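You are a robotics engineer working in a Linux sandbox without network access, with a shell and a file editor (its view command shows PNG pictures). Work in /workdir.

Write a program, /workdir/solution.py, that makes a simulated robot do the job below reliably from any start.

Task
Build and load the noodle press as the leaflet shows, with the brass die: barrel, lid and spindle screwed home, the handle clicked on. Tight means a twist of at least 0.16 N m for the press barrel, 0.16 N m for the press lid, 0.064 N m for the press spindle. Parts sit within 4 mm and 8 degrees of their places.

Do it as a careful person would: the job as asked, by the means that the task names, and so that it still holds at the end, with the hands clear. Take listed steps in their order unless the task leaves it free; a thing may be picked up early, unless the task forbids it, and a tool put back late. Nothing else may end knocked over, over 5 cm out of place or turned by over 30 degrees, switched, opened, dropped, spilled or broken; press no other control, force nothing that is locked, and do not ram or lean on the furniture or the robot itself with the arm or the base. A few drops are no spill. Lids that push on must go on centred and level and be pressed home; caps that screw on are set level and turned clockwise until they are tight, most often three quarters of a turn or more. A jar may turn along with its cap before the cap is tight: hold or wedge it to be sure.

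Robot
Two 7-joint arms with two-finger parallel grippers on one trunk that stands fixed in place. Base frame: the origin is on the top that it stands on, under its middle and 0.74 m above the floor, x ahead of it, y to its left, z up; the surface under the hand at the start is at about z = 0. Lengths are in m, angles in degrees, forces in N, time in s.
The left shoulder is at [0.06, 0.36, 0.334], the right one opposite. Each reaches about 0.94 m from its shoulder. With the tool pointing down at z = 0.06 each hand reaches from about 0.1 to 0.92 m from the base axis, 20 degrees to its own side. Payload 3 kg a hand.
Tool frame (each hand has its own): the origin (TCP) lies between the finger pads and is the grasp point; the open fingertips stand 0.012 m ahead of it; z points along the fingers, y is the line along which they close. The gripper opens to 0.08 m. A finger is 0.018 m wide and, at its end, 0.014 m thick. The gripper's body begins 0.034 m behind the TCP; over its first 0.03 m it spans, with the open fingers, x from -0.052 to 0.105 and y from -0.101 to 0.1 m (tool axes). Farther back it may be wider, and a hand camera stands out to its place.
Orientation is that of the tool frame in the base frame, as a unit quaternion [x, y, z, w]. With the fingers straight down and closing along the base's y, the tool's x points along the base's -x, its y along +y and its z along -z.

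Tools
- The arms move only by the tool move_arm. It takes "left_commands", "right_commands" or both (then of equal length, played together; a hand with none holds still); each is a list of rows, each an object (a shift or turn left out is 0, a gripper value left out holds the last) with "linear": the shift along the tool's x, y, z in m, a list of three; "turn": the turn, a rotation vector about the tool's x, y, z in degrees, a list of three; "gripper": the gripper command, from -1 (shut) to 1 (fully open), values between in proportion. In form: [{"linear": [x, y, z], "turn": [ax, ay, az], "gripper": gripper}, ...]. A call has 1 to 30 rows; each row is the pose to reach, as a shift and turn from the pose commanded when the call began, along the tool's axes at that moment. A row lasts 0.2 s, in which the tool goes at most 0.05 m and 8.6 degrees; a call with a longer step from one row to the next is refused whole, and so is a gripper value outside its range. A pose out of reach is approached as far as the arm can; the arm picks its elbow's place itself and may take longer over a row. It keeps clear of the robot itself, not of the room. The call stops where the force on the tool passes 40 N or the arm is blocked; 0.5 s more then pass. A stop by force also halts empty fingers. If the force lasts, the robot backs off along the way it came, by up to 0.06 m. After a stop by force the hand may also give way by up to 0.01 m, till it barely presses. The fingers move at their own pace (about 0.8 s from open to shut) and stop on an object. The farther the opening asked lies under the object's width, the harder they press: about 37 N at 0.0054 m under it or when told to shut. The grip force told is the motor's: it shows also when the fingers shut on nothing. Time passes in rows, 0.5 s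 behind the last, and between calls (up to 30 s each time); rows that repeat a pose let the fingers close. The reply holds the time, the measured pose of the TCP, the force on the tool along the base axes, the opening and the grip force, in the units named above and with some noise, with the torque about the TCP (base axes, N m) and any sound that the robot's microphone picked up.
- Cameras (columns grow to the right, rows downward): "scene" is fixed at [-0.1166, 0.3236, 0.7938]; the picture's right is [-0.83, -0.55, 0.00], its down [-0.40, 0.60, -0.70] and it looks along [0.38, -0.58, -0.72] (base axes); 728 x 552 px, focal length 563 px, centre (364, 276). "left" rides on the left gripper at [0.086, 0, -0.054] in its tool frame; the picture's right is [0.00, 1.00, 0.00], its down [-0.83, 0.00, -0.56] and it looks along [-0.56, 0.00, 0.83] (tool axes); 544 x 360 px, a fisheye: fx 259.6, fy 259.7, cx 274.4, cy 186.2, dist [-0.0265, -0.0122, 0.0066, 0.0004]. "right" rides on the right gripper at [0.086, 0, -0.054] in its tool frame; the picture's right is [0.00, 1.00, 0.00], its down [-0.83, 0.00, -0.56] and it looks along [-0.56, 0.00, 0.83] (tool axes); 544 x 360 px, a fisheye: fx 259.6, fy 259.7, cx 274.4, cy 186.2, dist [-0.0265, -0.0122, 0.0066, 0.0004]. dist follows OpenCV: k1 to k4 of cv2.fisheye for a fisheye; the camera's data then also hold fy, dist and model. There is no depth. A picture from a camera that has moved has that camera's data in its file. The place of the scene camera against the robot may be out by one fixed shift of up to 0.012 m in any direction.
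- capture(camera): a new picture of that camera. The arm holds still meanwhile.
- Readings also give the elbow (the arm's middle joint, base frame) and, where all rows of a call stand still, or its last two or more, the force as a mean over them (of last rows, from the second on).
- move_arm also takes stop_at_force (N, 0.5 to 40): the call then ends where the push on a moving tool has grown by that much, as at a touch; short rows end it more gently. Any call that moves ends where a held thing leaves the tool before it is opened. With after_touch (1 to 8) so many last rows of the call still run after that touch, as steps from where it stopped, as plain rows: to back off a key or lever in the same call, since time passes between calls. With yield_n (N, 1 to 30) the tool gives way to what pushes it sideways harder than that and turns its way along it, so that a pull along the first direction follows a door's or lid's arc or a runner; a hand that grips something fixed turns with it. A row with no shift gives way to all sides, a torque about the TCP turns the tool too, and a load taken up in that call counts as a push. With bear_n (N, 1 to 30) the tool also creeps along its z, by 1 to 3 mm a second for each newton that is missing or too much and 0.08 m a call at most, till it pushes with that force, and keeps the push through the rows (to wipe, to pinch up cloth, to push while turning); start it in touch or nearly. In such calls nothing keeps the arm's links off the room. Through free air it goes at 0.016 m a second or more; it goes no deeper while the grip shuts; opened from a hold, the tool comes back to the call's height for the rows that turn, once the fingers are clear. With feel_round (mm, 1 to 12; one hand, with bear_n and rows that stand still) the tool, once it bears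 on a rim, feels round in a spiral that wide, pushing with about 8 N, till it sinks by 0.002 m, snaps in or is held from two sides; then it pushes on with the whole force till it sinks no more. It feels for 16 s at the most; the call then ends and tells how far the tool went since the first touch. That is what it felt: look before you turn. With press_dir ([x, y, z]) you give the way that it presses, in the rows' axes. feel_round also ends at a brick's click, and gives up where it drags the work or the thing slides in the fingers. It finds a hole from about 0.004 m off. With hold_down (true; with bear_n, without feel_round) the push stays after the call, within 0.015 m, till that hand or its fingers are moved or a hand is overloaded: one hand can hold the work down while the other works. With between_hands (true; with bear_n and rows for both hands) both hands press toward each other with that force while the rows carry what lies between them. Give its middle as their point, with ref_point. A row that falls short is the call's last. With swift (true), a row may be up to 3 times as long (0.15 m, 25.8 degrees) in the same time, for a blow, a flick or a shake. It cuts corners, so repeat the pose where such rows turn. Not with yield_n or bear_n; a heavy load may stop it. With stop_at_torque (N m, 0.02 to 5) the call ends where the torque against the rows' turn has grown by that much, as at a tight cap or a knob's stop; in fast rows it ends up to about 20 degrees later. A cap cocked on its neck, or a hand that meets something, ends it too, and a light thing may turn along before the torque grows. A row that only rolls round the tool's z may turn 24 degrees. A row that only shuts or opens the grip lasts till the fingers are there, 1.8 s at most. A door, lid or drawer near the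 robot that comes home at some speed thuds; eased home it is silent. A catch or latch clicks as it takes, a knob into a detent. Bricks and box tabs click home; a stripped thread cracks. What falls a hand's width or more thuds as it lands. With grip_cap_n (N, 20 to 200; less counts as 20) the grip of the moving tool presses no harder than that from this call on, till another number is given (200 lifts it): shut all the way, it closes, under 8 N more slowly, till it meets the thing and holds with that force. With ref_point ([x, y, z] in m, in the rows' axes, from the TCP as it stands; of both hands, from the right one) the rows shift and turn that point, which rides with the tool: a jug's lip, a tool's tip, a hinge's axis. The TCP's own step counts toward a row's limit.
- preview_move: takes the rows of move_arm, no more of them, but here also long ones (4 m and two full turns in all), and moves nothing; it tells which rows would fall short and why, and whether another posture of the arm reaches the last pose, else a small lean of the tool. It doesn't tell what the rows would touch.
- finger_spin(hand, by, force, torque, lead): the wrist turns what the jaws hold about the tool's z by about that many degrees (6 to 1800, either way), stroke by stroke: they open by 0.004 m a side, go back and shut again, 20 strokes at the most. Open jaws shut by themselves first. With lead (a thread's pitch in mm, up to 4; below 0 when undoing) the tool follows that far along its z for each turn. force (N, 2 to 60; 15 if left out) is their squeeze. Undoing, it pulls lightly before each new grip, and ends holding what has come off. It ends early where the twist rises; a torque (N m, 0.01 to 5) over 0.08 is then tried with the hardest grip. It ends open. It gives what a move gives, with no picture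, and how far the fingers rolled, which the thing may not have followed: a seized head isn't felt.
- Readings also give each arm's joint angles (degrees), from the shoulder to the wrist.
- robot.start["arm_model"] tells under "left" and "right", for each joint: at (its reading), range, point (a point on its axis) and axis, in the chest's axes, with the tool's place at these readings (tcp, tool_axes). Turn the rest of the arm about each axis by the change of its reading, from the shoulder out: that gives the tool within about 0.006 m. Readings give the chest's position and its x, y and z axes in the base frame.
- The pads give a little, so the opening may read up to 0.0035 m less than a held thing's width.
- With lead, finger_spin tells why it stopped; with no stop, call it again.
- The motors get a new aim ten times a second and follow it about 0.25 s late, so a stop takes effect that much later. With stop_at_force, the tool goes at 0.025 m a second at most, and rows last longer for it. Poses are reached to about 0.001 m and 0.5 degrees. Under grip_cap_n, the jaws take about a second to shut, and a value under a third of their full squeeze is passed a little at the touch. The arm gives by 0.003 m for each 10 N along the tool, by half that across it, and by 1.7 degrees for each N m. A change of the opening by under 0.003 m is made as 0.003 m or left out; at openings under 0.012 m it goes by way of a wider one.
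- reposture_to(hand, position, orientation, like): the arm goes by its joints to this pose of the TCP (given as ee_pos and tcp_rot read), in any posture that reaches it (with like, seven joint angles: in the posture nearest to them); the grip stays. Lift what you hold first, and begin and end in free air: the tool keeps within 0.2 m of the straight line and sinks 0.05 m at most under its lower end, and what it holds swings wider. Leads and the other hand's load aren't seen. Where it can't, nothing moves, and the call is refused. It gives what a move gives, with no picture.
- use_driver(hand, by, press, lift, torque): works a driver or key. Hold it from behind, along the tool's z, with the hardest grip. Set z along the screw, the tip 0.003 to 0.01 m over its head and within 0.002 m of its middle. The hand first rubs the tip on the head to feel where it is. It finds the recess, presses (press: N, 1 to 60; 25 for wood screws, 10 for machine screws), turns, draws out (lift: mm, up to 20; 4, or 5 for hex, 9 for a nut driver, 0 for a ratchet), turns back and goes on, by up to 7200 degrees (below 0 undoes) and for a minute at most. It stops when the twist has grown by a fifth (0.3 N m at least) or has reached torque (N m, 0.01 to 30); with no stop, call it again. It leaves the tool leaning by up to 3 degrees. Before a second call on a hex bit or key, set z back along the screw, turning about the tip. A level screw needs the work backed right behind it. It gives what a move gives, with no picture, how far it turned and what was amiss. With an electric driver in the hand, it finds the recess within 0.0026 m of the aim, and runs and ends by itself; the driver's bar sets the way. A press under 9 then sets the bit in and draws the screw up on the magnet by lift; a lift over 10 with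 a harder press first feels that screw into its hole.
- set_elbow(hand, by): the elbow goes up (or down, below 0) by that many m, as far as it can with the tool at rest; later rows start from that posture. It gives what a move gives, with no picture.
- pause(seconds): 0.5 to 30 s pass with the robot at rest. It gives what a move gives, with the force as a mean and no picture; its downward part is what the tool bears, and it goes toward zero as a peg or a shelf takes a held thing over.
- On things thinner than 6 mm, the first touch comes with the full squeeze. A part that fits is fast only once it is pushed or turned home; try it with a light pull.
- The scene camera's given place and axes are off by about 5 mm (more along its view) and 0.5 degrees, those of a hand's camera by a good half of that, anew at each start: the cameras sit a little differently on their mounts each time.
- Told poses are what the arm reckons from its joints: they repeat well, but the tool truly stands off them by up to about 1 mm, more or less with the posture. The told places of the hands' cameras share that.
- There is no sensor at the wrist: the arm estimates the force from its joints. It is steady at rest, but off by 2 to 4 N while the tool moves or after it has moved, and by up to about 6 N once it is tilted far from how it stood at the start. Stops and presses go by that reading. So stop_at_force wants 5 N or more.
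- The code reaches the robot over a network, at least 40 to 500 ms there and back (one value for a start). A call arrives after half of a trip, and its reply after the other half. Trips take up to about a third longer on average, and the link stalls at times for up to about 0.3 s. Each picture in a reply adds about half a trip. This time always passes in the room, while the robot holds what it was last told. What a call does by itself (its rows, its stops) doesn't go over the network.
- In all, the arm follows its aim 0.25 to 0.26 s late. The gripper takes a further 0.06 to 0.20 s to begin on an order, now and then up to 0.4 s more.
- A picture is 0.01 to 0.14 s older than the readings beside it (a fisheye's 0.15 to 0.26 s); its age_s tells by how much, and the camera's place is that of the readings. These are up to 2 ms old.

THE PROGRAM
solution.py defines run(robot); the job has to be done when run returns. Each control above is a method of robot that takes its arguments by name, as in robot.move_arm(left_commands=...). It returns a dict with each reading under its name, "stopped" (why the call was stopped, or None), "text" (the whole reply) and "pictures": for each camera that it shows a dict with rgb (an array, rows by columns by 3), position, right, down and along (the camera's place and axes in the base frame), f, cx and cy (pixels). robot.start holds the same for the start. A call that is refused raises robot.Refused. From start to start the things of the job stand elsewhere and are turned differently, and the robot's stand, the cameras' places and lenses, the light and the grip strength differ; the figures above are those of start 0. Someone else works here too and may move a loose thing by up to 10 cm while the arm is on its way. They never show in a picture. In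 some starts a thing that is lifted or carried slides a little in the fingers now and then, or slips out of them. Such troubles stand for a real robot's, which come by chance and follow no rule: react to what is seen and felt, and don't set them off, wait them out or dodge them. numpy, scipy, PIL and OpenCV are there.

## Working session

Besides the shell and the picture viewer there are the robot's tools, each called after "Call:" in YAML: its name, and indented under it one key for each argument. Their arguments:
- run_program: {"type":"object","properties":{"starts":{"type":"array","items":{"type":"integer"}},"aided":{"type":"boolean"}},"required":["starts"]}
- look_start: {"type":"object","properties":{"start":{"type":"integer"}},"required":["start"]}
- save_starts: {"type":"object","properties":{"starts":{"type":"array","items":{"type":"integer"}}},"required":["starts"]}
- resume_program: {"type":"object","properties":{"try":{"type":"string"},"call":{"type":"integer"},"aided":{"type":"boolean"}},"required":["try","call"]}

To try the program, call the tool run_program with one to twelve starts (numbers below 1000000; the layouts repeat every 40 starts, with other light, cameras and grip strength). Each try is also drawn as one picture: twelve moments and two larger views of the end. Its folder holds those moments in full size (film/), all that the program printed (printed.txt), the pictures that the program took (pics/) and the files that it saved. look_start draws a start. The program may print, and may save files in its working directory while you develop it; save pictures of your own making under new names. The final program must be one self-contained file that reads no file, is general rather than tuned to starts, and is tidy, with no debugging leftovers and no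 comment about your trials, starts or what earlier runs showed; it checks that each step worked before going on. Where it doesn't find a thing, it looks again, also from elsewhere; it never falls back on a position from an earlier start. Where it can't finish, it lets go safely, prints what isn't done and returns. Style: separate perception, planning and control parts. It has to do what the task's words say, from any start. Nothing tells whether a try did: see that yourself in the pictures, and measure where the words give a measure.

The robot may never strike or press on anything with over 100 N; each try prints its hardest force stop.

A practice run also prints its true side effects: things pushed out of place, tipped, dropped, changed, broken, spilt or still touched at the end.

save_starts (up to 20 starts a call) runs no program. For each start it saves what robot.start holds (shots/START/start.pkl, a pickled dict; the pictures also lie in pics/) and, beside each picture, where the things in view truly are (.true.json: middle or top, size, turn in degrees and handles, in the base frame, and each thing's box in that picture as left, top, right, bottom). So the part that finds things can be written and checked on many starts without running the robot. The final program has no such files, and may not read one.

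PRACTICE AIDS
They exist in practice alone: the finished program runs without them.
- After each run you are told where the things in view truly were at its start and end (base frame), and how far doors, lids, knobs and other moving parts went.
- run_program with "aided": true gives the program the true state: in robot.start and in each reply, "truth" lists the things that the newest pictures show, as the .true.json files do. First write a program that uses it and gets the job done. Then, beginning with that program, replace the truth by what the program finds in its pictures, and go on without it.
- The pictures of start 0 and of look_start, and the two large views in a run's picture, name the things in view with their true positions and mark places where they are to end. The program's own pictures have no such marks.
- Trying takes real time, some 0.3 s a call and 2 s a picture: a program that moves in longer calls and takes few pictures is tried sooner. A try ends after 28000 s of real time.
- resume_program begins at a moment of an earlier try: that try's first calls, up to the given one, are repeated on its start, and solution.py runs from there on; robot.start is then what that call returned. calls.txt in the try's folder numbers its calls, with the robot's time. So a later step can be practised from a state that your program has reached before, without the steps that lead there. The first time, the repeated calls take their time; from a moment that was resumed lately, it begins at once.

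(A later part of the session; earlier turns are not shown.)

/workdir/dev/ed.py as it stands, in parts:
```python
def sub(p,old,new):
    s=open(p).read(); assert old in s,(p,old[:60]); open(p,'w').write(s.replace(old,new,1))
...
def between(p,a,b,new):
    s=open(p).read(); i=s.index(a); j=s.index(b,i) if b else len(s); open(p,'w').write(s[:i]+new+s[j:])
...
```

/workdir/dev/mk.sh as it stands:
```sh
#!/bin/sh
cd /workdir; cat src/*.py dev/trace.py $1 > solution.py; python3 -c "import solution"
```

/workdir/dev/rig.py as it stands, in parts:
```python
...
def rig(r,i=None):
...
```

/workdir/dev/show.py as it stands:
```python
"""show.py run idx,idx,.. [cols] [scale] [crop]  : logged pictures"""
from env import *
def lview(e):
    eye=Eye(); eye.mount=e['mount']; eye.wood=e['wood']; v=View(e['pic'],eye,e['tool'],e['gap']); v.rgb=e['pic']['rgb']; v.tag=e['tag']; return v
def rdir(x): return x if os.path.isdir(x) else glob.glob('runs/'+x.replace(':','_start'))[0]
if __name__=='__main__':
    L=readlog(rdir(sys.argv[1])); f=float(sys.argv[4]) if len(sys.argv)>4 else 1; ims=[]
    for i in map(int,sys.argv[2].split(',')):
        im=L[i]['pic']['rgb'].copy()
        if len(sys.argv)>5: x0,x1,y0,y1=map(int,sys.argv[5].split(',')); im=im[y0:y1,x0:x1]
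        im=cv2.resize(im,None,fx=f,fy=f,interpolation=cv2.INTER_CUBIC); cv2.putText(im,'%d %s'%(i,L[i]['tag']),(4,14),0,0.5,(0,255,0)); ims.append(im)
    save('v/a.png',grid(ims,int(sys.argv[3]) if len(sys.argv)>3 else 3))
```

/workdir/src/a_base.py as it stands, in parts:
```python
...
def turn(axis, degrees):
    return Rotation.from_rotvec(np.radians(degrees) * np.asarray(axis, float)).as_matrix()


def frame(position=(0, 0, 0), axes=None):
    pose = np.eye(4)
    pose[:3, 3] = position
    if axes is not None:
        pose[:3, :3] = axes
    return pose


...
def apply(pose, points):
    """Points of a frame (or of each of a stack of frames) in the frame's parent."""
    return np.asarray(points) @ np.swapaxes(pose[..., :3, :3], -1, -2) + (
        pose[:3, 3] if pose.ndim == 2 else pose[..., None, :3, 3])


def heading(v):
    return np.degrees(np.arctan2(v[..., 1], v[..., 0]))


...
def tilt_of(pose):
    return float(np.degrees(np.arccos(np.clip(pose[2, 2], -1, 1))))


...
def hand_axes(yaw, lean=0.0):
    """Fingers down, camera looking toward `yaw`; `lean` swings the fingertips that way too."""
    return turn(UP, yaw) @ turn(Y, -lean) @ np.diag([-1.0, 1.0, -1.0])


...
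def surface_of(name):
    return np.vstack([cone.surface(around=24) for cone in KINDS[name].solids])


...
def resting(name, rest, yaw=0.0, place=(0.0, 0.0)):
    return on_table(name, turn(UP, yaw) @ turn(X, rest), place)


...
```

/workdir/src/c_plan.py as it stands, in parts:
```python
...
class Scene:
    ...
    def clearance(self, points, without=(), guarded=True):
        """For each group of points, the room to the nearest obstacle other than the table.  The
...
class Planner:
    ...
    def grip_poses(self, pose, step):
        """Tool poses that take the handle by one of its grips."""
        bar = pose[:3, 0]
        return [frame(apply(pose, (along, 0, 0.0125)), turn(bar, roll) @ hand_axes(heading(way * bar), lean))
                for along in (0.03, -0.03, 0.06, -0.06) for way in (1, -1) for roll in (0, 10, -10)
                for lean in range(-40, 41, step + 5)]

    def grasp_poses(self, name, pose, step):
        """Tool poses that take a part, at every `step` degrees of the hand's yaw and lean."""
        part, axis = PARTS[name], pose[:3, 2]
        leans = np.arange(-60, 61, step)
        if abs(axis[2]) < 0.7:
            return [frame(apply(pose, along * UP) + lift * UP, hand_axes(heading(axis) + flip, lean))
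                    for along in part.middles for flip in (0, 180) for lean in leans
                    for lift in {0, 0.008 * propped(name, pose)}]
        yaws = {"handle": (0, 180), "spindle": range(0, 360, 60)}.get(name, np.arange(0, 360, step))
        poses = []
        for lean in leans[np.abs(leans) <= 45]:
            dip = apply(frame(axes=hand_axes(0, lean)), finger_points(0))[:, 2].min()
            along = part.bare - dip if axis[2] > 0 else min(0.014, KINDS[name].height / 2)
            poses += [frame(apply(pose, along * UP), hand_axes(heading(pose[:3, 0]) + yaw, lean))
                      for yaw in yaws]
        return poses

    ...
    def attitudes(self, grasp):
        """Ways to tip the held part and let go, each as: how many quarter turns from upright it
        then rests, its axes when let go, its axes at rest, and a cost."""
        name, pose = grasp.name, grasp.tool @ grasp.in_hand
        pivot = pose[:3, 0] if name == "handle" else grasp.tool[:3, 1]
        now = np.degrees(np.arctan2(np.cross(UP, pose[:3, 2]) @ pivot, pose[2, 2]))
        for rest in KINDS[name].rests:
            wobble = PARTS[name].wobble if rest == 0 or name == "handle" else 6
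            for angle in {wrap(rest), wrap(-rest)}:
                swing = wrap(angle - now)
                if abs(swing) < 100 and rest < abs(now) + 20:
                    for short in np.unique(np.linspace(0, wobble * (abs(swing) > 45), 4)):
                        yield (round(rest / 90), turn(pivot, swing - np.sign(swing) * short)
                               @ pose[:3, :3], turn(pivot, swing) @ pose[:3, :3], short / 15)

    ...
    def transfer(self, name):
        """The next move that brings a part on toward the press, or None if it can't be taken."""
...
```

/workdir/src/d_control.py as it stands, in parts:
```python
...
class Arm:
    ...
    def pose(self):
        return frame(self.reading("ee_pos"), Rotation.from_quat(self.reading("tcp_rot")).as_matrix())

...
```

```bash
cd /workdir && sed -n 1,303p src/a_base.py
```

```text
"""Build and load the noodle press: die, barrel, dough, piston, lid, spindle, handle.

The file has five parts: geometry and shapes, perception (hand cameras only), planning,
control, and the job itself.  Lengths are in metres and angles in degrees.  A pose is a
4 x 4 matrix.  A part's pose has its origin in the middle of its underside and z along its axis.
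"""
from copy import copy
from dataclasses import dataclass, replace
from functools import cache, cached_property

import cv2
import numpy as np
from scipy import ndimage
from scipy.optimize import least_squares
from scipy.spatial.transform import Rotation

# =============================================================================================
# Geometry and shapes
# =============================================================================================

X, Y, UP = np.eye(3)


def unit(v):
    return v / np.maximum(np.linalg.norm(v, axis=-1, keepdims=True), 1e-12)


def turn(axis, degrees):
    return Rotation.from_rotvec(np.radians(degrees) * np.asarray(axis, float)).as_matrix()


def frame(position=(0, 0, 0), axes=None):
    pose = np.eye(4)
    pose[:3, 3] = position
    if axes is not None:
        pose[:3, :3] = axes
    return pose


def shifted(pose, offset):
    moved = np.array(pose)
    moved[..., :3, 3] += offset
    return moved


def apply(pose, points):
    """Points of a frame (or of each of a stack of frames) in the frame's parent."""
    return np.asarray(points) @ np.swapaxes(pose[..., :3, :3], -1, -2) + (
        pose[:3, 3] if pose.ndim == 2 else pose[..., None, :3, 3])


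def heading(v):
    return np.degrees(np.arctan2(v[..., 1], v[..., 0]))


def level(degrees):
    """The horizontal unit vector with this heading."""
    return np.array([np.cos(np.radians(degrees)), np.sin(np.radians(degrees)), 0.0])


def wrap(degrees, period=360.0):
    return (degrees + period / 2) % period - period / 2


def tilt_of(pose):
    return float(np.degrees(np.arccos(np.clip(pose[2, 2], -1, 1))))


def angle_between(a, b):
    return float(np.degrees(Rotation.from_matrix(a[:3, :3].T @ b[:3, :3]).magnitude()))


def distance(a, b):
    return float(np.linalg.norm(a[:3, 3] - b[:3, 3]))


def alike(a, b, metres, degrees):
    return distance(a, b) < metres and angle_between(a, b) < degrees


def hand_axes(yaw, lean=0.0):
    """Fingers down, camera looking toward `yaw`; `lean` swings the fingertips that way too."""
    return turn(UP, yaw) @ turn(Y, -lean) @ np.diag([-1.0, 1.0, -1.0])


@dataclass(frozen=True)
class Cone:
    """A solid of revolution between two points, with a radius at each."""
    start: tuple
    end: tuple
    start_radius: float
    end_radius: float

    def placed(self, pose):
        return Cone(tuple(apply(pose, self.start)), tuple(apply(pose, self.end)),
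                    self.start_radius, self.end_radius)

    def padded(self, margin):
        axis = unit(np.subtract(self.end, self.start))
        return Cone(tuple(self.start - margin * axis), tuple(self.end + margin * axis),
                    self.start_radius + margin, self.end_radius + margin)

    def clearance(self, points):
        """Roughly the signed distance of points from the surface."""
        span = np.subtract(self.end, self.start)
        length = np.linalg.norm(span)
        offset = points - self.start
        along = offset @ (span / length)
        across = np.sqrt(np.maximum(np.einsum("...i,...i", offset, offset) - along ** 2, 0))
        radius = np.interp(along, (0, length), (self.start_radius, self.end_radius))
        side, face = across - radius, np.abs(along - length / 2) - length / 2
        outside = np.hypot(np.maximum(side, 0), np.maximum(face, 0))
        return outside + np.minimum(np.maximum(side, face), 0)

    def cross_axes(self):
        axis = unit(np.subtract(self.end, self.start))
        first = unit(np.cross(axis, UP if abs(axis[2]) < 0.9 else X))
        return axis, first, np.cross(axis, first)

    def surface(self, rings=3, around=12):
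        _, first, second = self.cross_axes()
        t = np.linspace(0, 1, rings)[:, None, None]
        phi = np.linspace(0, 2 * np.pi, around, endpoint=False)[None, :, None]
        middle = (1 - t) * np.array(self.start) + t * np.array(self.end)
        radius = (1 - t) * self.start_radius + t * self.end_radius
        return (middle + radius * (np.cos(phi) * first + np.sin(phi) * second)).reshape(-1, 3)


def clearance_from(cones, points):
    """For each group of points (the last but one axis), the room to the nearest cone."""
    room = np.full(points.shape[:-2], 0.2)
    low, high = points.reshape(-1, 3).min(axis=0), points.reshape(-1, 3).max(axis=0)
    for cone in cones:
        reach = max(cone.start_radius, cone.end_radius) + 0.12
        ends = np.array([cone.start, cone.end])
        if np.all(ends.max(axis=0) + reach > low) and np.all(ends.min(axis=0) - reach < high):
            room = np.minimum(room, cone.clearance(points).min(axis=-1))
    return room


def drum(radius, bottom, top, top_radius=None, at=(0, 0)):
    return Cone((*at, bottom), (*at, top), radius, top_radius or radius)


def ring(radius, height, at=(0, 0)):
    """A circle, from its radius and height in millimetres."""
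    return drum(radius / 1000, height / 1000 - 0.0001, height / 1000, at=at)


def lathe(*profile):
    """The cones of a turned part, from its profile: pairs of radius and height in millimetres."""
    return tuple(drum(r0 / 1000, z0 / 1000, z1 / 1000, r1 / 1000)
                 for (r0, z0), (r1, z1) in zip(profile, profile[1:]) if z1 > z0)


LEGS = (0, 120, 240)


def stand_legs():
    cones = []
    for leg in LEGS:
        hip, knee, ankle = (tuple(r * level(leg) + z * UP)
                            for r, z in ((0.036, 0.056), (0.058, 0.049), (0.071, 0.004)))
        cones += [Cone(hip, knee, 0.007, 0.007), Cone(knee, ankle, 0.007, 0.007),
                  drum(0.017, 0, 0.005, at=0.078 * level(leg)[:2])]
    return tuple(cones)


def handle_grips():
    cones = []
    for way in (1, -1):
        root, swell, end = ((way * x, 0, 0.0125) for x in (0.012, 0.067, 0.074))
        cones += [Cone(root, swell, 0.007, 0.011), Cone(swell, end, 0.011, 0.0075)]
    return tuple(cones)


HUB_EDGES = (*lathe((13, 0), (13, 21), (11, 23)), ring(5.5, 0.1))


def hexagonal(radius, bottom, top):
    """The edges of a hexagonal prism, as thin rods; two of its corners lie on the x axis."""
    corners = [[tuple(radius * level(angle) + height * UP) for angle in range(0, 420, 60)]
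               for height in (bottom, top)]
    pairs = [pair for row in corners for pair in zip(row, row[1:])] + list(zip(*corners))[:6]
    return tuple(Cone(a, b, 0.0001, 0.0001) for a, b in pairs)


@dataclass(frozen=True)
class Kind:
    """What is known beforehand of a kind of thing."""
    colour: str
    solids: tuple         # a few cones that enclose it
    trim: str = ""        # a second colour, if some of it has one
    edges: tuple = ()     # the cones whose rims and flanks show in a picture, if not its solids
    plain: tuple = ()     # the cones that show its colour, if not its solids
    core: tuple = ()      # cones that hide what is behind them, but have no edges of their own
    hollow: Cone = None   # the space inside it that can be looked into
    rests: tuple = (0,)   # the angles about its x axis at which it can rest, the likeliest first
    period: int = 0       # the turn about its axis after which it looks the same; 0 if it is round
    least: float = 0.08   # the lowest score at which it counts as seen
    lookalike: float = 0.17   # the score that other things may reach which merely resemble it

    @property
    def colours(self):
        return (self.colour, self.trim) if self.trim else (self.colour,)

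    @property
    def height(self):
        return max(cone.end[2] for cone in self.solids)


KINDS = {
    "stand": Kind(
        "red", lathe((40, 55), (40, 63), (26, 63), (26, 72)) + stand_legs(),
        edges=(*lathe((39.7, 54.7), (39.7, 62.7)), ring(25.8, 72.2),
               *(ring(3.8, 7.5, 0.086 * level(leg)[:2]) for leg in LEGS)),
        plain=stand_legs(), period=120),
    "saucer": Kind("steel", lathe((40, 0), (50, 13)), edges=(ring(50, 13),)),
    "block": Kind("beech", lathe((35, 0), (35, 30))),
    "die": Kind(
        "brass", lathe((22, 0), (22, 14)), edges=lathe((21, 0), (22, 1), (22, 13), (21, 14)),
        plain=lathe((7, 12), (7, 14)), rests=(0, 90), lookalike=0.33),
    "barrel": Kind(
        "steel", lathe((29, 0), (29, 19), (25.5, 19), (25.5, 92)),
        edges=(*lathe((29, 0), (29, 19), (25.6, 19), (25.6, 91), (24.6, 92)),
               ring(22.8, 92), ring(20.8, 20), ring(26, 0.1)),
        hollow=drum(0.0228, 0.019, 0.1), rests=(92.7, 0, 180), least=0.15),
    "dough": Kind("cream", lathe((20, 0), (20, 60)), edges=lathe((20, 0.5), (20, 58.5)),
                  rests=(0, 90)),
    "piston": Kind(
        "blue", lathe((22, 0), (22, 24)),
        edges=lathe((19.8, 0), (21.8, 2), (21.8, 23), (20.8, 24)), rests=(0, 90)),
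    "lid": Kind(
        "red", lathe((29, 0), (29, 27), (12, 27), (12, 37)),
        edges=(*lathe((28, 0), (29, 1), (29, 25.5), (27, 27.5), (12, 27.5), (12, 37)),
               ring(5.9, 37), ring(26, 0.1)),
        rests=(0, 90, 180)),
    "spindle": Kind(
        "steel", lathe((6, 0), (6, 72), (10.5, 72), (10.5, 86), (5, 86), (5, 100)),
        edges=(*lathe((5.8, 0), (5.8, 72)), *hexagonal(0.0115, 0.072, 0.086),
               *lathe((5, 86), (5, 99), (4, 100))),
        plain=lathe((6, 40), (6, 84), (10, 84), (10, 86), (5, 86), (5, 100)),
        core=lathe((10.3, 72.5), (10.3, 85.5)), rests=(86.7,), period=60, lookalike=0.2),
    "handle": Kind(
        "walnut", lathe((13, 0), (13, 23)) + handle_grips(), trim="steel",
        edges=HUB_EDGES + handle_grips(), plain=handle_grips(), rests=(0, 90, 180), period=180,
        least=0.15),
}
SHAPES = {**KINDS, "hub": Kind("steel", HUB_EDGES, core=handle_grips())}


def box_points(xs, ys, zs):
    return np.stack(np.meshgrid(xs, ys, zs), -1).reshape(-1, 3)


FINGERTIP = 0.012


def finger_bodies(opening):
    """The corners of the convex pieces of both fingers, in the tool's frame."""
    pad = box_points((-0.009, 0.009), (0.0, 0.014), (FINGERTIP, -0.008))
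    shank = np.vstack([box_points((-0.010, 0.010), (0.003, 0.017), (-0.004,)),
                       box_points((-0.011, 0.011), (0.014, 0.028), (-0.016, -0.034))])
    return [(body + opening / 2 * Y) * (1, side, 1) for body in (pad, shank) for side in (1, -1)]


def cones_of(name, pose):
    return [cone.placed(pose) for cone in KINDS[name].solids]


@cache
def surface_of(name):
    return np.vstack([cone.surface(around=24) for cone in KINDS[name].solids])


def middle_of(name, pose):
    return apply(pose, KINDS[name].height / 2 * UP)


def foot_of(name, pose):
    """The point just over the table under a thing's middle, as a list of one."""
    return np.array([[*middle_of(name, pose)[:2], 0.003]])


def on_table(name, axes, place):
    """The pose of a thing with these axes that touches the table with its middle over `place`."""
    pose = frame(axes=axes)
    lowest = apply(pose, surface_of(name))[:, 2].min()
    return shifted(pose, (*(place[:2] - middle_of(name, pose)[:2]), -lowest))


def resting(name, rest, yaw=0.0, place=(0.0, 0.0)):
    return on_table(name, turn(UP, yaw) @ turn(X, rest), place)


def propped(name, pose):
    """Whether this is the spindle lying with one end up on something."""
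    return name == "spindle" and 0.12 < abs(pose[2, 2]) < 0.9


class Trouble(Exception):
    """A step did not work out; the message says how."""
```

```bash
cd /workdir && cat src/d_control.py
```

```text
# =============================================================================================
# Control
# =============================================================================================

class Link:
    """The robot, with its latest readings."""

    def __init__(self, robot):
        self.robot = robot
        self.readings = dict(robot.start)

    def call(self, tool, **arguments):
        try:
            reply = getattr(self.robot, tool)(**arguments)
        except self.robot.Refused as refusal:
            raise Trouble(f"{tool} was refused: {refusal}") from None
        if "left_ee_pos" in reply:
            self.readings = reply
        return reply


def eased(steps):
    """Fractions of a way that takes `steps` full steps, with shorter ones at both ends."""
    count = int(np.ceil(steps)) + 2
    speeds = np.minimum(1.0, (np.minimum(np.arange(count), np.arange(count)[::-1]) + 1) / 3)
    return np.cumsum(speeds) / speeds.sum()


def straight_path(start, goal, step=0.04, turn_step=7.5):
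    swing = Rotation.from_matrix(start[:3, :3].T @ goal[:3, :3]).as_rotvec(degrees=True)
    steps = max(distance(start, goal) / step, np.linalg.norm(swing) / turn_step)
    return [frame((1 - t) * start[:3, 3] + t * goal[:3, 3], start[:3, :3] @ turn(swing, t))
            for t in eased(steps)]


class Arm:
    """One arm with its hand and camera.  Keeps track of the pose that it was last told to hold."""

    ROWS_PER_CALL = 30
    PARKED = np.array([0.0, -30.0, -90.0, 110.0, -30.0, 70.0, -45.0])

    def __init__(self, link, name):
        self.link, self.name = link, name
        self.kinematics = Kinematics(link.robot.start, name)
        self.side = self.kinematics.side
        self.eye = Eye()
        self.grasp = None
        self.aim = self.pose
        self.parked = False

    def reading(self, key):
        return self.link.readings[f"{self.name}_{key}"]

    @property
    def pose(self):
        return frame(self.reading("ee_pos"), Rotation.from_quat(self.reading("tcp_rot")).as_matrix())

    @property
    def joints(self):
        return np.array(self.reading("joint angles"))

    @property
    def gap(self):
        return self.reading("finger_gap")

    def holds(self):
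        """Whether the fingers press on something; a light squeeze may not show in every reading."""
        for _ in range(3):
            if self.gap > 0.008 and self.reading("finger_force") > 0.5:
                return True
            self.link.call("pause", seconds=0.5)
        return False

    def check_hold(self):
        grasp = self.grasp
        if grasp and not self.holds():
            raise Trouble(f"the {grasp.name} slipped out of the fingers")
        if grasp and grasp.name == "spindle" and self.gap < 0.015 and not grasp.dangles:
            grasp.dangles, grasp.in_hand = True, grasp.in_hand @ frame(-STUB_SLIDE * UP)
            raise Trouble("the spindle has slid down between the fingers")

    def rows(self, poses):
        steps = np.linalg.inv(self.aim) @ np.asarray(poses)
        turns = Rotation.from_matrix(steps[:, :3, :3]).as_rotvec(degrees=True)
        for before, rotation in zip(turns, turns[1:]):
            if np.linalg.norm(rotation - before) > 180:   # carry on past half a turn
                rotation -= 360 * unit(rotation)
        return [{"linear": step[:3, 3].tolist(), "turn": rotation.tolist()}
                for step, rotation in zip(steps, turns)]

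    def send(self, rows, **options):
        return self.link.call("move_arm", **{f"{self.name}_commands": rows}, **options)

    def reaches(self, poses):
        """Whether the robot itself expects to get along these poses."""
        picks = np.unique(np.linspace(0, len(poses) - 1, self.ROWS_PER_CALL).round().astype(int))
        rows = self.rows(np.asarray(poses)[picks])
        return "fall short" not in self.link.call(
            "preview_move", **{f"{self.name}_commands": rows})["text"]

    def follow(self, poses, **options):
        """Go along the poses, one a row.  Returns why the arm stopped early, or None."""
        while len(poses):
            batch, poses = poses[:self.ROWS_PER_CALL], poses[self.ROWS_PER_CALL:]
            reply = self.send(self.rows(batch), **options)
            stopped, self.aim = reply["stopped"], np.array(batch[-1])
            if "out of reach" in reply["text"] and not alike(self.aim, self.pose, 0.003, 2):
                stopped = stopped or "the arm fell short"
            if stopped:
                self.aim = self.pose
            self.check_hold()
            if stopped and "left the tool" in stopped:
                nearest = np.argmin([distance(pose, self.aim) + angle_between(pose, self.aim) / 200
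                                     for pose in batch])
                poses = [*batch[nearest:], *poses]
            elif stopped:
                return stopped
        return None

    def glide(self, poses):
        """Go along the poses through free air, and come to rest."""
        stopped = self.follow([*poses, *poses[-1:]])
        if stopped:
            raise Trouble(f"the {self.name} arm did not get through: {stopped}")

    def move(self, goal, step=0.04):
        self.glide(straight_path(self.aim, goal, step))

    def move_exactly(self, goal):
        for _ in range(3):
            self.move(goal, 0.02)
            if alike(goal, self.pose, 0.0007, 0.7):
                return
            self.aim = self.pose

    def rise(self, height):
        self.move(shifted(self.aim, height * UP), 0.02)

    def back_off(self, height):
        """Rise by up to this height.  Returns whether the arm got there."""
        return not self.follow(straight_path(self.aim, shifted(self.aim, height * UP), 0.02))

    def feel(self, height, force, step=0.001):
        """Go up or down to this height, unless the force grows first.  Returns whether it did."""
        start, way = self.aim, height - self.aim[2, 3]
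        shares = np.linspace(0, 1, int(abs(way) / step) + 2)[1:]
        stopped = self.follow([shifted(start, share * way * UP) for share in (*shares, 1)],
                              stop_at_force=force)
        if stopped and "row's line" in stopped:
            self.aim = shifted(start, (self.pose[2, 3] - start[2, 3]) * UP)
        return bool(stopped)

    def ease(self, goal):
        """Go slowly to a pose, unless the hand meets something firm.  Returns whether it got there."""
        return not self.follow(straight_path(self.aim, goal, 0.005), stop_at_force=12)

    def descend(self, goal):
        """Come straight down to a pose from just above, with the fingers open."""
        self.move_exactly(shifted(goal, 0.045 * UP))
        if self.feel(goal[2, 3], 12, step=0.005):
            raise Trouble(f"the {self.name} hand met something on its way down")
        self.move_exactly(goal)

    def reposture(self, joints):
        goal = self.kinematics.tools([joints])[0]
        self.link.call("reposture_to", hand=self.name, position=goal[:3, 3].tolist(),
                       orientation=Rotation.from_matrix(goal[:3, :3]).as_quat().tolist(),
                       like=joints.tolist())
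        self.aim = self.pose
        self.check_hold()

    def raise_elbow(self):
        self.link.call("set_elbow", hand=self.name, by=0.2)
        self.aim = self.pose

    def swing(self, first, last):
        """The tool's poses as the arm swings from one posture to another, gently at both ends."""
        tools = self.kinematics.tools(np.linspace(first, last, 12))
        steps = 11 * max(max(distance(a, b) / 0.045, angle_between(a, b) / 7.5)
                         for a, b in zip(tools, tools[1:]))
        return self.kinematics.tools(first + np.append(0, eased(steps))[:, None] * (last - first))

    def open_to(self, opening):
        self.grasp = None
        self.send([{"gripper": float(np.clip(opening / 0.04 - 1, -1, 1))}])

    def release(self, opening, height):
        """Open and rise; if one finger is under the part, draw back from it first."""
        self.open_to(opening)
        if abs(self.aim[2, 1]) > 0.1:
            self.move(self.aim @ frame(-0.03 * UP), 0.01)
        self.rise(height)

    def grip(self, width):
        self.open_to(0.0)
        return self.holds() and abs(self.gap - width) < 0.0045

    def grip_softly(self, width, squeeze):
        """Take hold of something that dents, asking for no more than this squeeze.

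        Jaws that touch a thing close a little farther than asked, which is hold enough.  So they
        are asked for ever so slightly less each time, until that happens.
        """
        for opening in np.arange(width - 0.001, width - squeeze, -0.00025):
            self.open_to(width + 0.006)
            self.open_to(opening)
            if 0.0007 < opening - self.gap < 0.0028 and self.gap < width - 0.002:
                self.open_to(self.gap)
                if self.holds():
                    return True
        self.open_to(width + 0.006)
        return False

    def orbit(self, point, degrees, force):
        """Turn clockwise about the vertical through a point, pushing down all the while."""
        down = -self.aim[2, :3]
        rows = [{"turn": (angle * down).tolist()} for angle in np.linspace(0, degrees, 30)[1:]]
        self.send(rows, ref_point=apply(np.linalg.inv(self.aim), point).tolist(),
                  bear_n=force, press_dir=down.tolist())
        self.aim = self.pose
        self.check_hold()

    def feel_round(self, force):
        """Push down, and feel round in a spiral for the place where the tool sinks."""
        self.send([{}], bear_n=force, feel_round=4, press_dir=(-self.aim[2, :3]).tolist())
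        self.aim = self.pose
        self.check_hold()

    def wipe(self, shift, force):
        """Shift the tool sideways, pushing down all the while."""
        rows = self.rows([shifted(self.aim, share * shift) for share in eased(20)])
        self.send(rows, bear_n=force, press_dir=(-self.aim[2, :3]).tolist())
        self.aim = self.pose

    def spin(self, degrees, pitch, torque):
        """Screw what is between the fingers, and raise the elbow, which sags with every stroke.
        Returns whether it went tight."""
        self.grasp = None
        reply = self.link.call("finger_spin", hand=self.name, by=round(degrees), force=20,
                               lead=pitch, torque=torque)
        self.raise_elbow()
        return "torque asked for" in (reply["stopped"] or "")

    def view(self):
        picture = self.link.call("capture", camera=self.name)["pictures"][self.name]
        return View(picture, self.eye, self.pose, self.gap)


class Mover:
    """Takes one hand at a time along planned routes, with the other arm folded out of the way."""

    SAFE_HEIGHT = 0.34
    SLANTS = (0.0, 0.6, 1.5)

    def __init__(self, planner, arms):
        self.planner, self.arms = planner, arms

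    @property
    def ready_first(self):
        """The arms, the one that is already out first."""
        return sorted(self.arms, key=lambda arm: arm.parked)

    @staticmethod
    def home(arm):
        return frame((0.42, 0.44 * arm.side, 0.36), hand_axes(0))

    def travel(self, arm, goal):
        for other in self.arms:
            if other is not arm:
                self.park(other)
        if arm.parked:
            arm.reposture(arm.kinematics.posture(self.home(arm)))
            arm.parked = False
        self.drive(arm, goal)

    def drive(self, arm, goal):
        """Go to a pose; where there is no direct way, by a change of posture high in the open."""
        if self.cross(arm, goal):
            return
        if not self.cross(arm, self.planner.staging(arm, arm.aim)):
            self.climb(arm)
        arm.reposture(arm.kinematics.posture(self.planner.staging(arm, goal)))
        if not self.cross(arm, goal):
            self.planner.barred[arm].append(goal)
            raise Trouble(f"there is no free way for the {arm.name} arm")

    def ways(self, arm, goal):
        """Yields free ways to a pose, the most direct first, each in two legs: across, and down."""
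        if alike(arm.aim, goal, 0.015, 10):
            yield [], straight_path(arm.aim, goal)
        for first in range(len(self.SLANTS)):
            postures = self.planner.route(arm, goal, self.SLANTS[first:])
            if postures is not None:
                swing = arm.swing(*postures)
                yield [*straight_path(arm.aim, swing[0]), *swing[1:]], straight_path(swing[-1], goal)

    def cross(self, arm, goal):
        """Go to a pose if there is a free way that the arm can follow.  Returns whether there is."""
        for across, down in self.ways(arm, goal):
            if arm.reaches(across + down):
                if self.planner.elbow_room(arm, arm.kinematics.posture(goal)[None]) < 0.04:
                    arm.glide(across)
                    arm.raise_elbow()
                    arm.glide(down)
                else:
                    arm.glide(across + down)
                return True
        return False

    def climb(self, arm):
        """Feel a way up from a tight spot: straight, along the fingers, or slanting toward home."""
        for way in [UP, UP, -arm.aim[:3, 2], unit((self.home(arm) - arm.aim)[:3, 3])] * 2:
            if arm.aim[2, 3] < self.SAFE_HEIGHT:
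                arm.follow(straight_path(arm.aim, shifted(arm.aim, 0.1 * way), 0.02), stop_at_force=15)
        if arm.aim[2, 3] < self.SAFE_HEIGHT - 0.1:
            raise Trouble(f"the {arm.name} arm does not get clear")

    def park(self, arm):
        if not arm.parked:
            self.drive(arm, self.home(arm))
            arm.reposture(arm.PARKED)
            arm.parked = True
```

```bash
cd /workdir && cat dev/rig.py | head -60; cat dev/h3.py; cat dev/ed.py
```

```text
"""rig(run): scene + planner rebuilt from a logged run (survey views for the clutter, things from log entry i)"""
from env import *
class FA:
    def __init__(s,st,n):
        s.name=n; s.kinematics=Kinematics(st,n); s.side=s.kinematics.side; s.gap=.08; s.parked=False; s.grasp=None
        s.aim=frame((0.42,0.44*s.side,0.36),hand_axes(0)); s.joints=s.kinematics.solve(s.aim[None])[0][0]
def rig(r,i=None):
    r='runs/'+r.replace(':','_start'); k=int(r.split('start')[1]); cache='/tmp/rig_%s.pkl'%r.split('/')[1]
    st=pickle.load(open('shots/%d/start.pkl'%(k%20),'rb')); arms=[FA(st,n) for n in('left','right')]; sc=Scene([a.kinematics.shoulder for a in arms])
    if not os.path.exists(cache):
        L=readlog(r); n=next(j for j,e in enumerate(L) if not e['tag'].startswith('sweep')); vs=[]
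        for e in L[:n]:
            eye=Eye(); eye.wood=[x for x in L[n:] if x['arm']==e['arm']][0]['wood']; vs.append(View(e['pic'],eye,e['tool'],e['gap']))
        sc.things=dict(L[n]['things']); cl=Clutter(Chart(vs),sc.fixed+sc.guards+sc.cones(KINDS))
        cl.chart=cl.known=None; pickle.dump((cl.__dict__,[(e['tag'],e['things'],e['mounted']) for e in L]),open(cache,'wb'))
    d,S=pickle.load(open(cache,'rb')); sc.clutter=Clutter.__new__(Clutter); sc.clutter.__dict__=d
    if i is None: i=next(j for j,e in enumerate(S) if e[0].startswith('confirm'))
    sc.things={k:v.copy() for k,v in S[i][1].items()}; sc.press=list(S[i][2])
    return sc,Planner(sc,arms)
def plot(sc,c,half=.22,n=440,extra=(),mark=None):
    a=(np.arange(n)/n*2-1)*half; P=np.stack([c[0]-a[:,None]+0*a,c[1]-a[None]+0*a[:,None],0*a[:,None]+0*a],-1)
    h=ndimage.map_coordinates(sc.clutter.heights,np.moveaxis(((P-sc.clutter.corner)/Clutter.CELL)[...,:2],-1,0),order=0)
    im=np.zeros((n,n,3),np.uint8)+30; im[h>0]=np.c_[np.clip(90+h[h>0]*1500,0,255),0*h[h>0]+60,0*h[h>0]+60]
    f=lambda p:np.rint(np.stack([(c[1]-p[...,1])/half+1,(c[0]-p[...,0])/half+1],-1)*n/2).astype(np.int32)
    for name,cones in [('',sc.fixed)]+[(k,sc.cones([k])) for k in sc.things]:
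        for cone in cones: cv2.polylines(im,[cv2.convexHull(f(cone.surface(2,24)))],True,(255,255,0) if name==mark else (200,200,200),1)
    for pts in extra:
        for p in f(pts): cv2.circle(im,tuple(p.tolist()),1,(0,255,0),-1)
    return im
from show import *
from rig import rig,plot
sc,pl=rig('056:48',63); rng=np.random.default_rng(int(sys.argv[2]) if len(sys.argv)>2 else 0); name=sys.argv[1]
def solve(name):
    steps=''; pl.failures.clear()
    for k in range(4):
        t=pl.transfer(name)
        if t: return steps+('P' if t.rest is None else 'T')
        try: s=pl.shove(name)
        except Trouble: return steps+'x'
        steps+='d' if s.on_top else 's'; sc.things[name]=shifted(sc.things[name],s.shift)
    return steps+'x'
sc.press=['stand']+list(PARTS)[:list(PARTS).index(name)]
for n in list(PARTS)[list(PARTS).index(name)+1:]: sc.things.pop(n,None)
out=[]
for k in range(int(sys.argv[3]) if len(sys.argv)>3 else 10):
    side=rng.choice([-1,1]); b=rng.uniform(-70,70); rest=KINDS[name].rests[0] if name in('handle','barrel','spindle') else rng.choice([0,90]); yaw=b+rng.uniform(-35,35)+(90 if name=='handle' else 0)+rng.choice([0,180])
    c=np.array([.06,.36*side,0])
    for r in np.arange(.08,.2,.002):
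        p=resting(name,rest,yaw+(90 if name!='handle' else 0)-90*(name!='handle'),c+r*level(b))
        if np.linalg.norm((apply(p,surface_of(name))-c)[:,:2],axis=1).min()>.096: break
    sc.things[name]=p; t0=time.time(); out.append('%+d/%.0f/r%.0f:%s'%(side,b*side,r*1000,solve(name)))
print(name,' '.join(out))
def sub(p,old,new):
    s=open(p).read(); assert old in s,(p,old[:60]); open(p,'w').write(s.replace(old,new,1))
def suball(p,old,new):
    s=open(p).read(); assert old in s,(p,old[:60]); open(p,'w').write(s.replace(old,new))
def between(p,a,b,new):
    s=open(p).read(); i=s.index(a); j=s.index(b,i) if b else len(s); open(p,'w').write(s[:i]+new+s[j:])
A,B1,B2,C,D,E=('/workdir/src/%s.py'%n for n in('a_base','b1_view','b2_find','c_plan','d_control','e_job'))
T='/workdir/dev/trace.py'
```

```bash
cd /workdir && cp -r src src_063 && cat > /tmp/e.py <<'EOF'
exec(open('/workdir/dev/ed.py').read())
sub(C,'''        name, pose = grasp.name, grasp.tool @ grasp.in_hand
        pivot = pose[:3, 0] if name == "handle" else grasp.tool[:3, 1]
''','''        name, pose = grasp.name, grasp.tool @ grasp.in_hand
        if name == "handle" and pose[2, 2] < -0.7:   # it goes end over end, and topples at the last
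            for swing in (105, -105, 115, -115, 125, -125):
                held, settled = (turn(pose[:3, 1], angle) @ pose[:3, :3] for angle in (swing, 180))
                yield 0, held, settled, (180 - abs(swing)) / 15
            return
        pivot = pose[:3, 0] if name == "handle" else grasp.tool[:3, 1]
''')
between(C,'''        bar = pose[:3, 0]
        return [frame(apply(pose, (along''','''    def grasp_poses''','''        bar, rolls, leans = pose[:3, 0], (0, 10, -10), range(-40, 41, step + 5)
        if pose[2, 2] < -0.7:
            rolls, leans = (0,), (30, -30, 42, -42)
        return [frame(apply(pose, (along, 0, 0.0125)),
                      turn(bar, roll) @ hand_axes(heading(way * bar), lean))
                for along in (0.03, -0.03, 0.06, -0.06) for way in (1, -1)
                for roll in rolls for lean in leans]

''')
EOF
python3 /tmp/e.py && dev/mk.sh && cat > dev/h4.py <<'EOF'
from show import *
from rig import rig,plot
sc,pl=rig('056:48',61); rng=np.random.default_rng(int(sys.argv[1])); name='handle'
print(sc.press)
for k in range(int(sys.argv[2])):
    while True:
        p=resting(name,180,rng.uniform(0,360),(rng.uniform(.2,.6),rng.uniform(-.45,.45)))
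        if sc.clearance(apply(p,surface_of(name)),(name,))>.005: break
    sc.things[name]=p; t0=time.time(); t=pl.transfer(name)
    if t is None: print(np.round(p[:2,3],2),'None %.1f'%(time.time()-t0)); continue
    g=t.grasp; tool=t.goal@np.linalg.inv(g.in_hand)
    print(np.round(p[:2,3],2),g.arm.name,'pick lean %.0f'%(180-tilt_of(g.tool)),'along %.3f'%(g.in_hand[:3,3]@g.in_hand[:3,0]),'goal tilt %.0f'%tilt_of(t.goal),'hand lean %.0f z %.3f cam %.2f'%(180-tilt_of(tool),tool[2,3],tool[2,0]),np.round(tool[:2,3],2),'%.1fs'%(time.time()-t0))
EOF
cd dev && cd .. && python3 dev/h4.py 0 16
```

```text
['stand', 'die', 'barrel', 'dough', 'piston', 'lid', 'spindle']
[ 0.31 -0.41] right pick lean 42 along 0.030 goal tilt 65 hand lean 73 z 0.095 cam -0.96 [ 0.31 -0.44] 2.3s
[0.53 0.37] left pick lean 42 along -0.030 goal tilt 65 hand lean 73 z 0.095 cam -0.96 [0.3  0.24] 3.0s
[0.49 0.04] left pick lean 42 along -0.030 goal tilt 65 hand lean 73 z 0.095 cam -0.96 [0.32 0.05] 5.2s
[0.21 0.21] left pick lean 42 along -0.030 goal tilt 65 hand lean 73 z 0.095 cam -0.96 [0.26 0.2 ] 5.1s
[0.55 0.04] left pick lean 30 along -0.030 goal tilt 65 hand lean 85 z 0.095 cam 1.00 [0.32 0.05] 5.7s
[ 0.37 -0.42] right pick lean 42 along 0.030 goal tilt 65 hand lean 73 z 0.095 cam -0.96 [ 0.37 -0.44] 3.7s
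[0.35 0.45] left pick lean 42 along 0.060 goal tilt 55 hand lean 83 z 0.110 cam -0.99 [0.32 0.25] 3.8s
[ 0.36 -0.33] right pick lean 42 along -0.030 goal tilt 65 hand lean 73 z 0.095 cam -0.96 [ 0.35 -0.37] 3.3s
[ 0.34 -0.1 ] None 0.0
[0.29 0.11] left pick lean 42 along -0.030 goal tilt 65 hand lean 73 z 0.095 cam -0.96 [0.29 0.11] 6.5s
[0.53 0.26] left pick lean 42 along -0.030 goal tilt 65 hand lean 73 z 0.095 cam -0.96 [0.3  0.24] 4.4s
[ 0.29 -0.4 ] right pick lean 42 along -0.030 goal tilt 65 hand lean 73 z 0.095 cam -0.96 [ 0.31 -0.42] 3.5s
[ 0.28 -0.37] right pick lean 42 along 0.030 goal tilt 65 hand lean 73 z 0.095 cam -0.96 [ 0.31 -0.4 ] 3.4s
[0.32 0.15] left pick lean 42 along -0.030 goal tilt 65 hand lean 73 z 0.095 cam -0.96 [0.3  0.19] 6.3s
[ 0.58 -0.  ] left pick lean 30 along -0.030 goal tilt 65 hand lean 85 z 0.095 cam 1.00 [ 0.47 -0.02] 4.3s
[0.38 0.23] right pick lean 42 along 0.030 goal tilt 75 hand lean 63 z 0.101 cam -0.89 [0.29 0.12] 2.7s
```

```bash
cd /workdir && echo '{"run":"056:48","index":61,"name":"handle","count":6,"tilts":[150,170]}' > dev/resume.json; dev/mk.sh "dev/x_resume.py dev/x_loop.py"; cat dev/trace.py | head -70; cat dev/tr.sh dev/sum.sh
```

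```text
# ---- development trace (not part of the final program) ----
import pickle, time, functools, traceback
_NAMES={'brass vermicelli die':'die','rice dough roll':'dough','press piston':'piston','press barrel':'barrel','press lid':'lid','press spindle':'spindle','press handle':'handle','dough saucer':'saucer','spindle block':'block'}
_LOG=[]; _TRUE={}; _OUT=open('trace.txt','w'); _J={}
def _t(*a):
    print('%6.1f'%(_J['job'].link.readings['time_s'] if 'job' in _J else 0),*a,file=_OUT,flush=True)
def _r(v,k=1000,n=1): return np.round(np.asarray(v,float)*k,n).tolist()
def _err(name,pose):
    t=_TRUE.get(name)
    if t is None: return '(not in view)'
    return 'err %s tilt %.0f/%s'%(_r(middle_of(name,pose)-t['centre']),tilt_of(pose),t['tilt'])+(' yaw %.0f/%s'%(heading(pose[:3,0]),t['yaw']) if name in('handle','spindle') else '')
_call=Link.call
def _call2(self,tool,**kw):
    q0=self.readings.get(kw.get('hand','')+'_joint angles'); t0=self.readings['time_s']
    try: r=_call(self,tool,**kw)
    except Trouble as e:
        _t('   REFUSED',str(e)[:150],_r(q0 or [],1,0),_r(kw.get('like',[]),1,0),_r(kw.get('position',[]),1,2)); raise
    if tool=='capture':
        _TRUE.clear()
        for t in r.get('truth') or []:
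            if t['name'] in _NAMES: _TRUE[_NAMES[t['name']]]=t
        a=next(a for a in _J['job'].arms if a.name==kw['camera']); p=dict(r['pictures'][a.name]); rgb=p.pop('rgb')
        st=[f.name for f in traceback.extract_stack() if f.name in('sweep','calibrate','search','search_press','confirm','close_on','seating','at_home','askew','click_on')]
        _LOG.append(dict(tag=(st[-1] if st else '?')+' '+_J.get('name',''),arm=a.name,pic=p,png=cv2.imencode('.png',rgb)[1],truth=r.get('truth'),tool=a.pose,gap=a.gap,joints=a.joints,
                         mount=a.eye.mount.copy(),wood=a.eye.wood.copy(),things={k:v.copy() for k,v in _J['job'].scene.things.items()},mounted=list(_J['job'].scene.press),in_hand=a.grasp and a.grasp.in_hand.copy(),t=self.readings['time_s']))
    elif (r.get('stopped') and 'as was asked' not in r['stopped']) or r.get('heard') or tool=='finger_spin':
        _t('  ',tool,(r.get('stopped') or '')[:(200 if 'feel_round' in kw else 75)],r.get('heard') or '',r.get('fingers rolled',''))
    elif tool=='set_elbow': _t('   elbow',_r(q0,1,0),'->',_r(r[kw['hand']+'_joint angles'],1,0))
    elif tool=='reposture_to': _t('   reposture',kw['hand'],_r(kw['position'],1,2),'from',_r(q0,1,0),'to',_r(kw['like'],1,0),'got',_r(r[kw['hand']+'_joint angles'],1,0),'%.1fs'%(r['time_s']-t0)) if abs(kw['position'][1])<.9 and abs(q0[2]+90)+abs(q0[1]+30)>3 else None
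    elif tool=='preview_move' and 'fall short' in r['text']: _t('   preview',r['text'][:330].replace('\n',' '))
    return r
Link.call=_call2
def _wrap(cls,fn,before=None,after=None):
    f=getattr(cls,fn)
    def g(self,*a,**k):
        if before: before(self,*a,**k)
        t0=time.process_time(); r=f(self,*a,**k); _J['cpu']=time.process_time()-t0
        if after: after(self,r,*a,**k)
        return r
    setattr(cls,fn,g)
_wrap(Job,'fit',lambda s,n:(_J.update(name=n),_t('FIT',n)))
_wrap(Job,'recover',lambda s,n:_t('RECOVER',n,_r(min(s.arms,key=lambda a:a.parked).pose[:3,3],1,3)))
_wrap(Lookout,'accept',None,lambda s,r,n,x:_t(' see',len(_LOG)-1,n,'%.2f'%x.score,r,_err(n,x.pose)) if _J.get('name') or not r else None)
_wrap(Lookout,'calibrate',None,lambda s,r:_t(' press',_r(s.scene.things['stand'][:3,3]),*[_r(a.eye.mount[:3,3]) for a in s.mover.arms]))
_wrap(Planner,'transfer',None,lambda s,r,n:_t(' plan',n,'NONE') if r is None else _t(' plan',n,r.grasp.arm.name,'press' if r.rest is None else 'table %s tilt %.0f'%(_r(r.goal[:3,3],1,3),tilt_of(r.goal)),'lean %.0f->%.0f'%(180-tilt_of(r.grasp.tool),180-tilt_of(r.goal@np.linalg.inv(r.grasp.in_hand))),'open %.3f cost %.1f cpu %.1f'%(r.grasp.opening,r.grasp.cost,_J['cpu'])))
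def _fit(tag):
    def f(s,r,n,pose,v):
        v=v[0] if isinstance(v,list) else v
        d=np.linalg.inv(v.tool)
        _t(' '+tag,len(_LOG)-1,'%.2f/%.2f'%(r.support,r.fill),'moved',_r((d@r.pose-d@pose)[:3,3]),'%.1f deg'%angle_between(pose,r.pose),_err(n,r.pose),'gap %.4f'%v.gap,'(before %s)'%_err(n,pose) if tag=='hanging' else '')
    return f
_wrap(Finder,'leaning',None,lambda s,r,n,v:_t(' leaning',len(_LOG)-1,'%.2f'%r.support,'%.1f deg'%tilt_of(r.pose),_err(n,r.pose)))
for _n in('gripped','hanging','on_press'): _wrap(Finder,_n,None,_fit(_n))
_wrap(Finder,'slide',None,lambda s,r,n,h,a,b:_t(' slide',len(_LOG)-1,'%.2f'%r.support,_r((r.pose-h)[:3,3]),'%.1f deg'%angle_between(r.pose,h),_err(n,b.tool@r.pose),'(before %s)'%_err(n,b.tool@h)))
_wrap(Finder,'loaded',None,lambda s,r,v:_t(' loaded',r))
_wrap(Planner,'shove',None,lambda s,r,n:_t(' shove',n,r.arm.name,'top' if r.on_top else 'push',_r(r.tool[:3,3]),_r(r.shift),'lean %.0f swing %.0f cpu %.1f'%(180-tilt_of(r.tool),heading(np.cross(r.tool[:3,1],UP))-heading(r.shift),_J['cpu'])))
_wrap(Arm,'feel_round',lambda s,f:_J.update(p0=s.pose[:3,3]),lambda s,r,*a:_t('  round',_r(s.pose[:3,3]-_J['p0']),_r(s.pose[:3,3]),'part z %.4f'%(s.pose@s.grasp.in_hand)[2,3] if s.grasp else '',_r(s.reading('force'),1)))
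_wrap(Mover,'cross',None,lambda s,r,a,g:None if r else _t('  no cross',a.name,_r(a.aim[:3,3],1,2),_r(a.joints,1,0),'->',_r(g[:3,3],1,2),_r(a.kinematics.posture(g),1,0)))
_wrap(Mover,'climb',lambda s,a:_t('  CLIMB',a.name,_r(a.aim[:3,3],1,2)))
_wrap(Arm,'wipe',None,lambda s,r,*a:_t('  wipe',_r(s.pose[:3,3]),_r(s.reading('force'),1)))
_wrap(Arm,'feel',None,lambda s,r,h,f,**k:_t('  feel',r,'to %.4f at'%h,_r(s.pose[:3,3]),'part z %.4f'%(s.pose@s.grasp.in_hand)[2,3] if s.grasp else '',_r(s.reading('force'),1)) if r or f!=12 else None)
_wrap(Arm,'grip_softly',None,lambda s,r,w,q:_t('  soft',s.gap,s.reading('finger_force'),r,q))
_wrap(Arm,'grip',None,lambda s,r,w:_t('  grip',r,s.gap,s.reading('finger_force'),_r(s.pose[:3,3]),_r(s.reading('force'),1)) if not r else None)
_wrap(Arm,'orbit',None,lambda s,r,*a:_t('  orbit',_r((s.pose@s.grasp.in_hand)[:3,3]),_r(s.reading('force'),1)))
_wrap(Arm,'spin',None,lambda s,r,*a:_t('  spin',s.name,r,_r(s.pose[:3,3])))
_Tr=Trouble.__init__
Trouble.__init__=lambda s,m:(_Tr(s,m),_t('TROUBLE',m[:140]))[0]
def run(robot):
#!/bin/sh
# tr.sh 030:1 [from] [to]
cut -c1-${W:-170} /workdir/runs/$(echo $1 | sed 's/:/_start/')/trace.txt | grep -v reposture | awk -v a=${2:-0} -v b=${3:-99999} '$1>=a && $1<=b'
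#!/bin/sh
# sum.sh 041 : troubles and oddities of all starts of a run
for d in /workdir/runs/$1_start*; do echo "== $(basename $d) $(tail -1 $d/trace.txt | cut -c1-7)"; cut -c1-${W:-150} $d/trace.txt | awk '
/FIT/{if(n>1)print "   ("name": "n" set-in tries)"; name=$3; n=0}
/ feel .* part z/{if(name!="spindle")n++}
/ orbit /{n++}
/TROUBLE|CLIMB|RECOVER|NONE| shove |no cross|REFUSED|table \[|False err|thud|crack|left the tool/{print}
/ slide /{if($4<0.15 || $8>2.5)print}
END{if(n>1)print "   ("name": "n" set-in tries)"}'; done
```

Call:
resume_program:
  try: "056_start48"
  call: 379
  aided: true

```text
start 48: the program ran to its end; ended at 1548 s after 367 calls; force stops 0; side effects: none; picture: runs/064_start48/film.png
truly, at the start (base frame, m): brass vermicelli die middle [0.313, -0.268, 0.007], turned -30.0 degrees; rice dough roll middle [0.454, 0.144, 0.034], turned 81.0 degrees; press piston middle [0.453, -0.429, 0.012], turned 105.0 degrees; press barrel middle [0.296, -0.036, 0.03], turned 56.0 degrees; press lid middle [0.222, -0.165, 0.019], turned -20.0 degrees; press spindle middle [0.467, -0.249, 0.056], turned -51.0 degrees; press handle middle [0.199, -0.569, 0.012], turned 32.0 degrees; leaflet middle [0.651, -0.276, 0.133], turned -95.0 degrees; spindle block middle [0.467, -0.249, 0.015], turned 129.0 degrees; dough saucer middle [0.454, 0.144, 0.007], turned 81.0 degrees; steel ribbon die middle [0.26, 0.08, 0.007], turned -90.0 degrees
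truly, at the end (base frame, m): press barrel middle [0.31, -0.16, 0.108], turned 30.0 degrees; press lid middle [0.31, -0.16, 0.162], turned -80.0 degrees; press spindle middle [0.31, -0.16, 0.217], turned -52.0 degrees; press handle middle [0.33, -0.353, 0.074], turned 51.0 degrees
Stopped the handle is not to be seen
```

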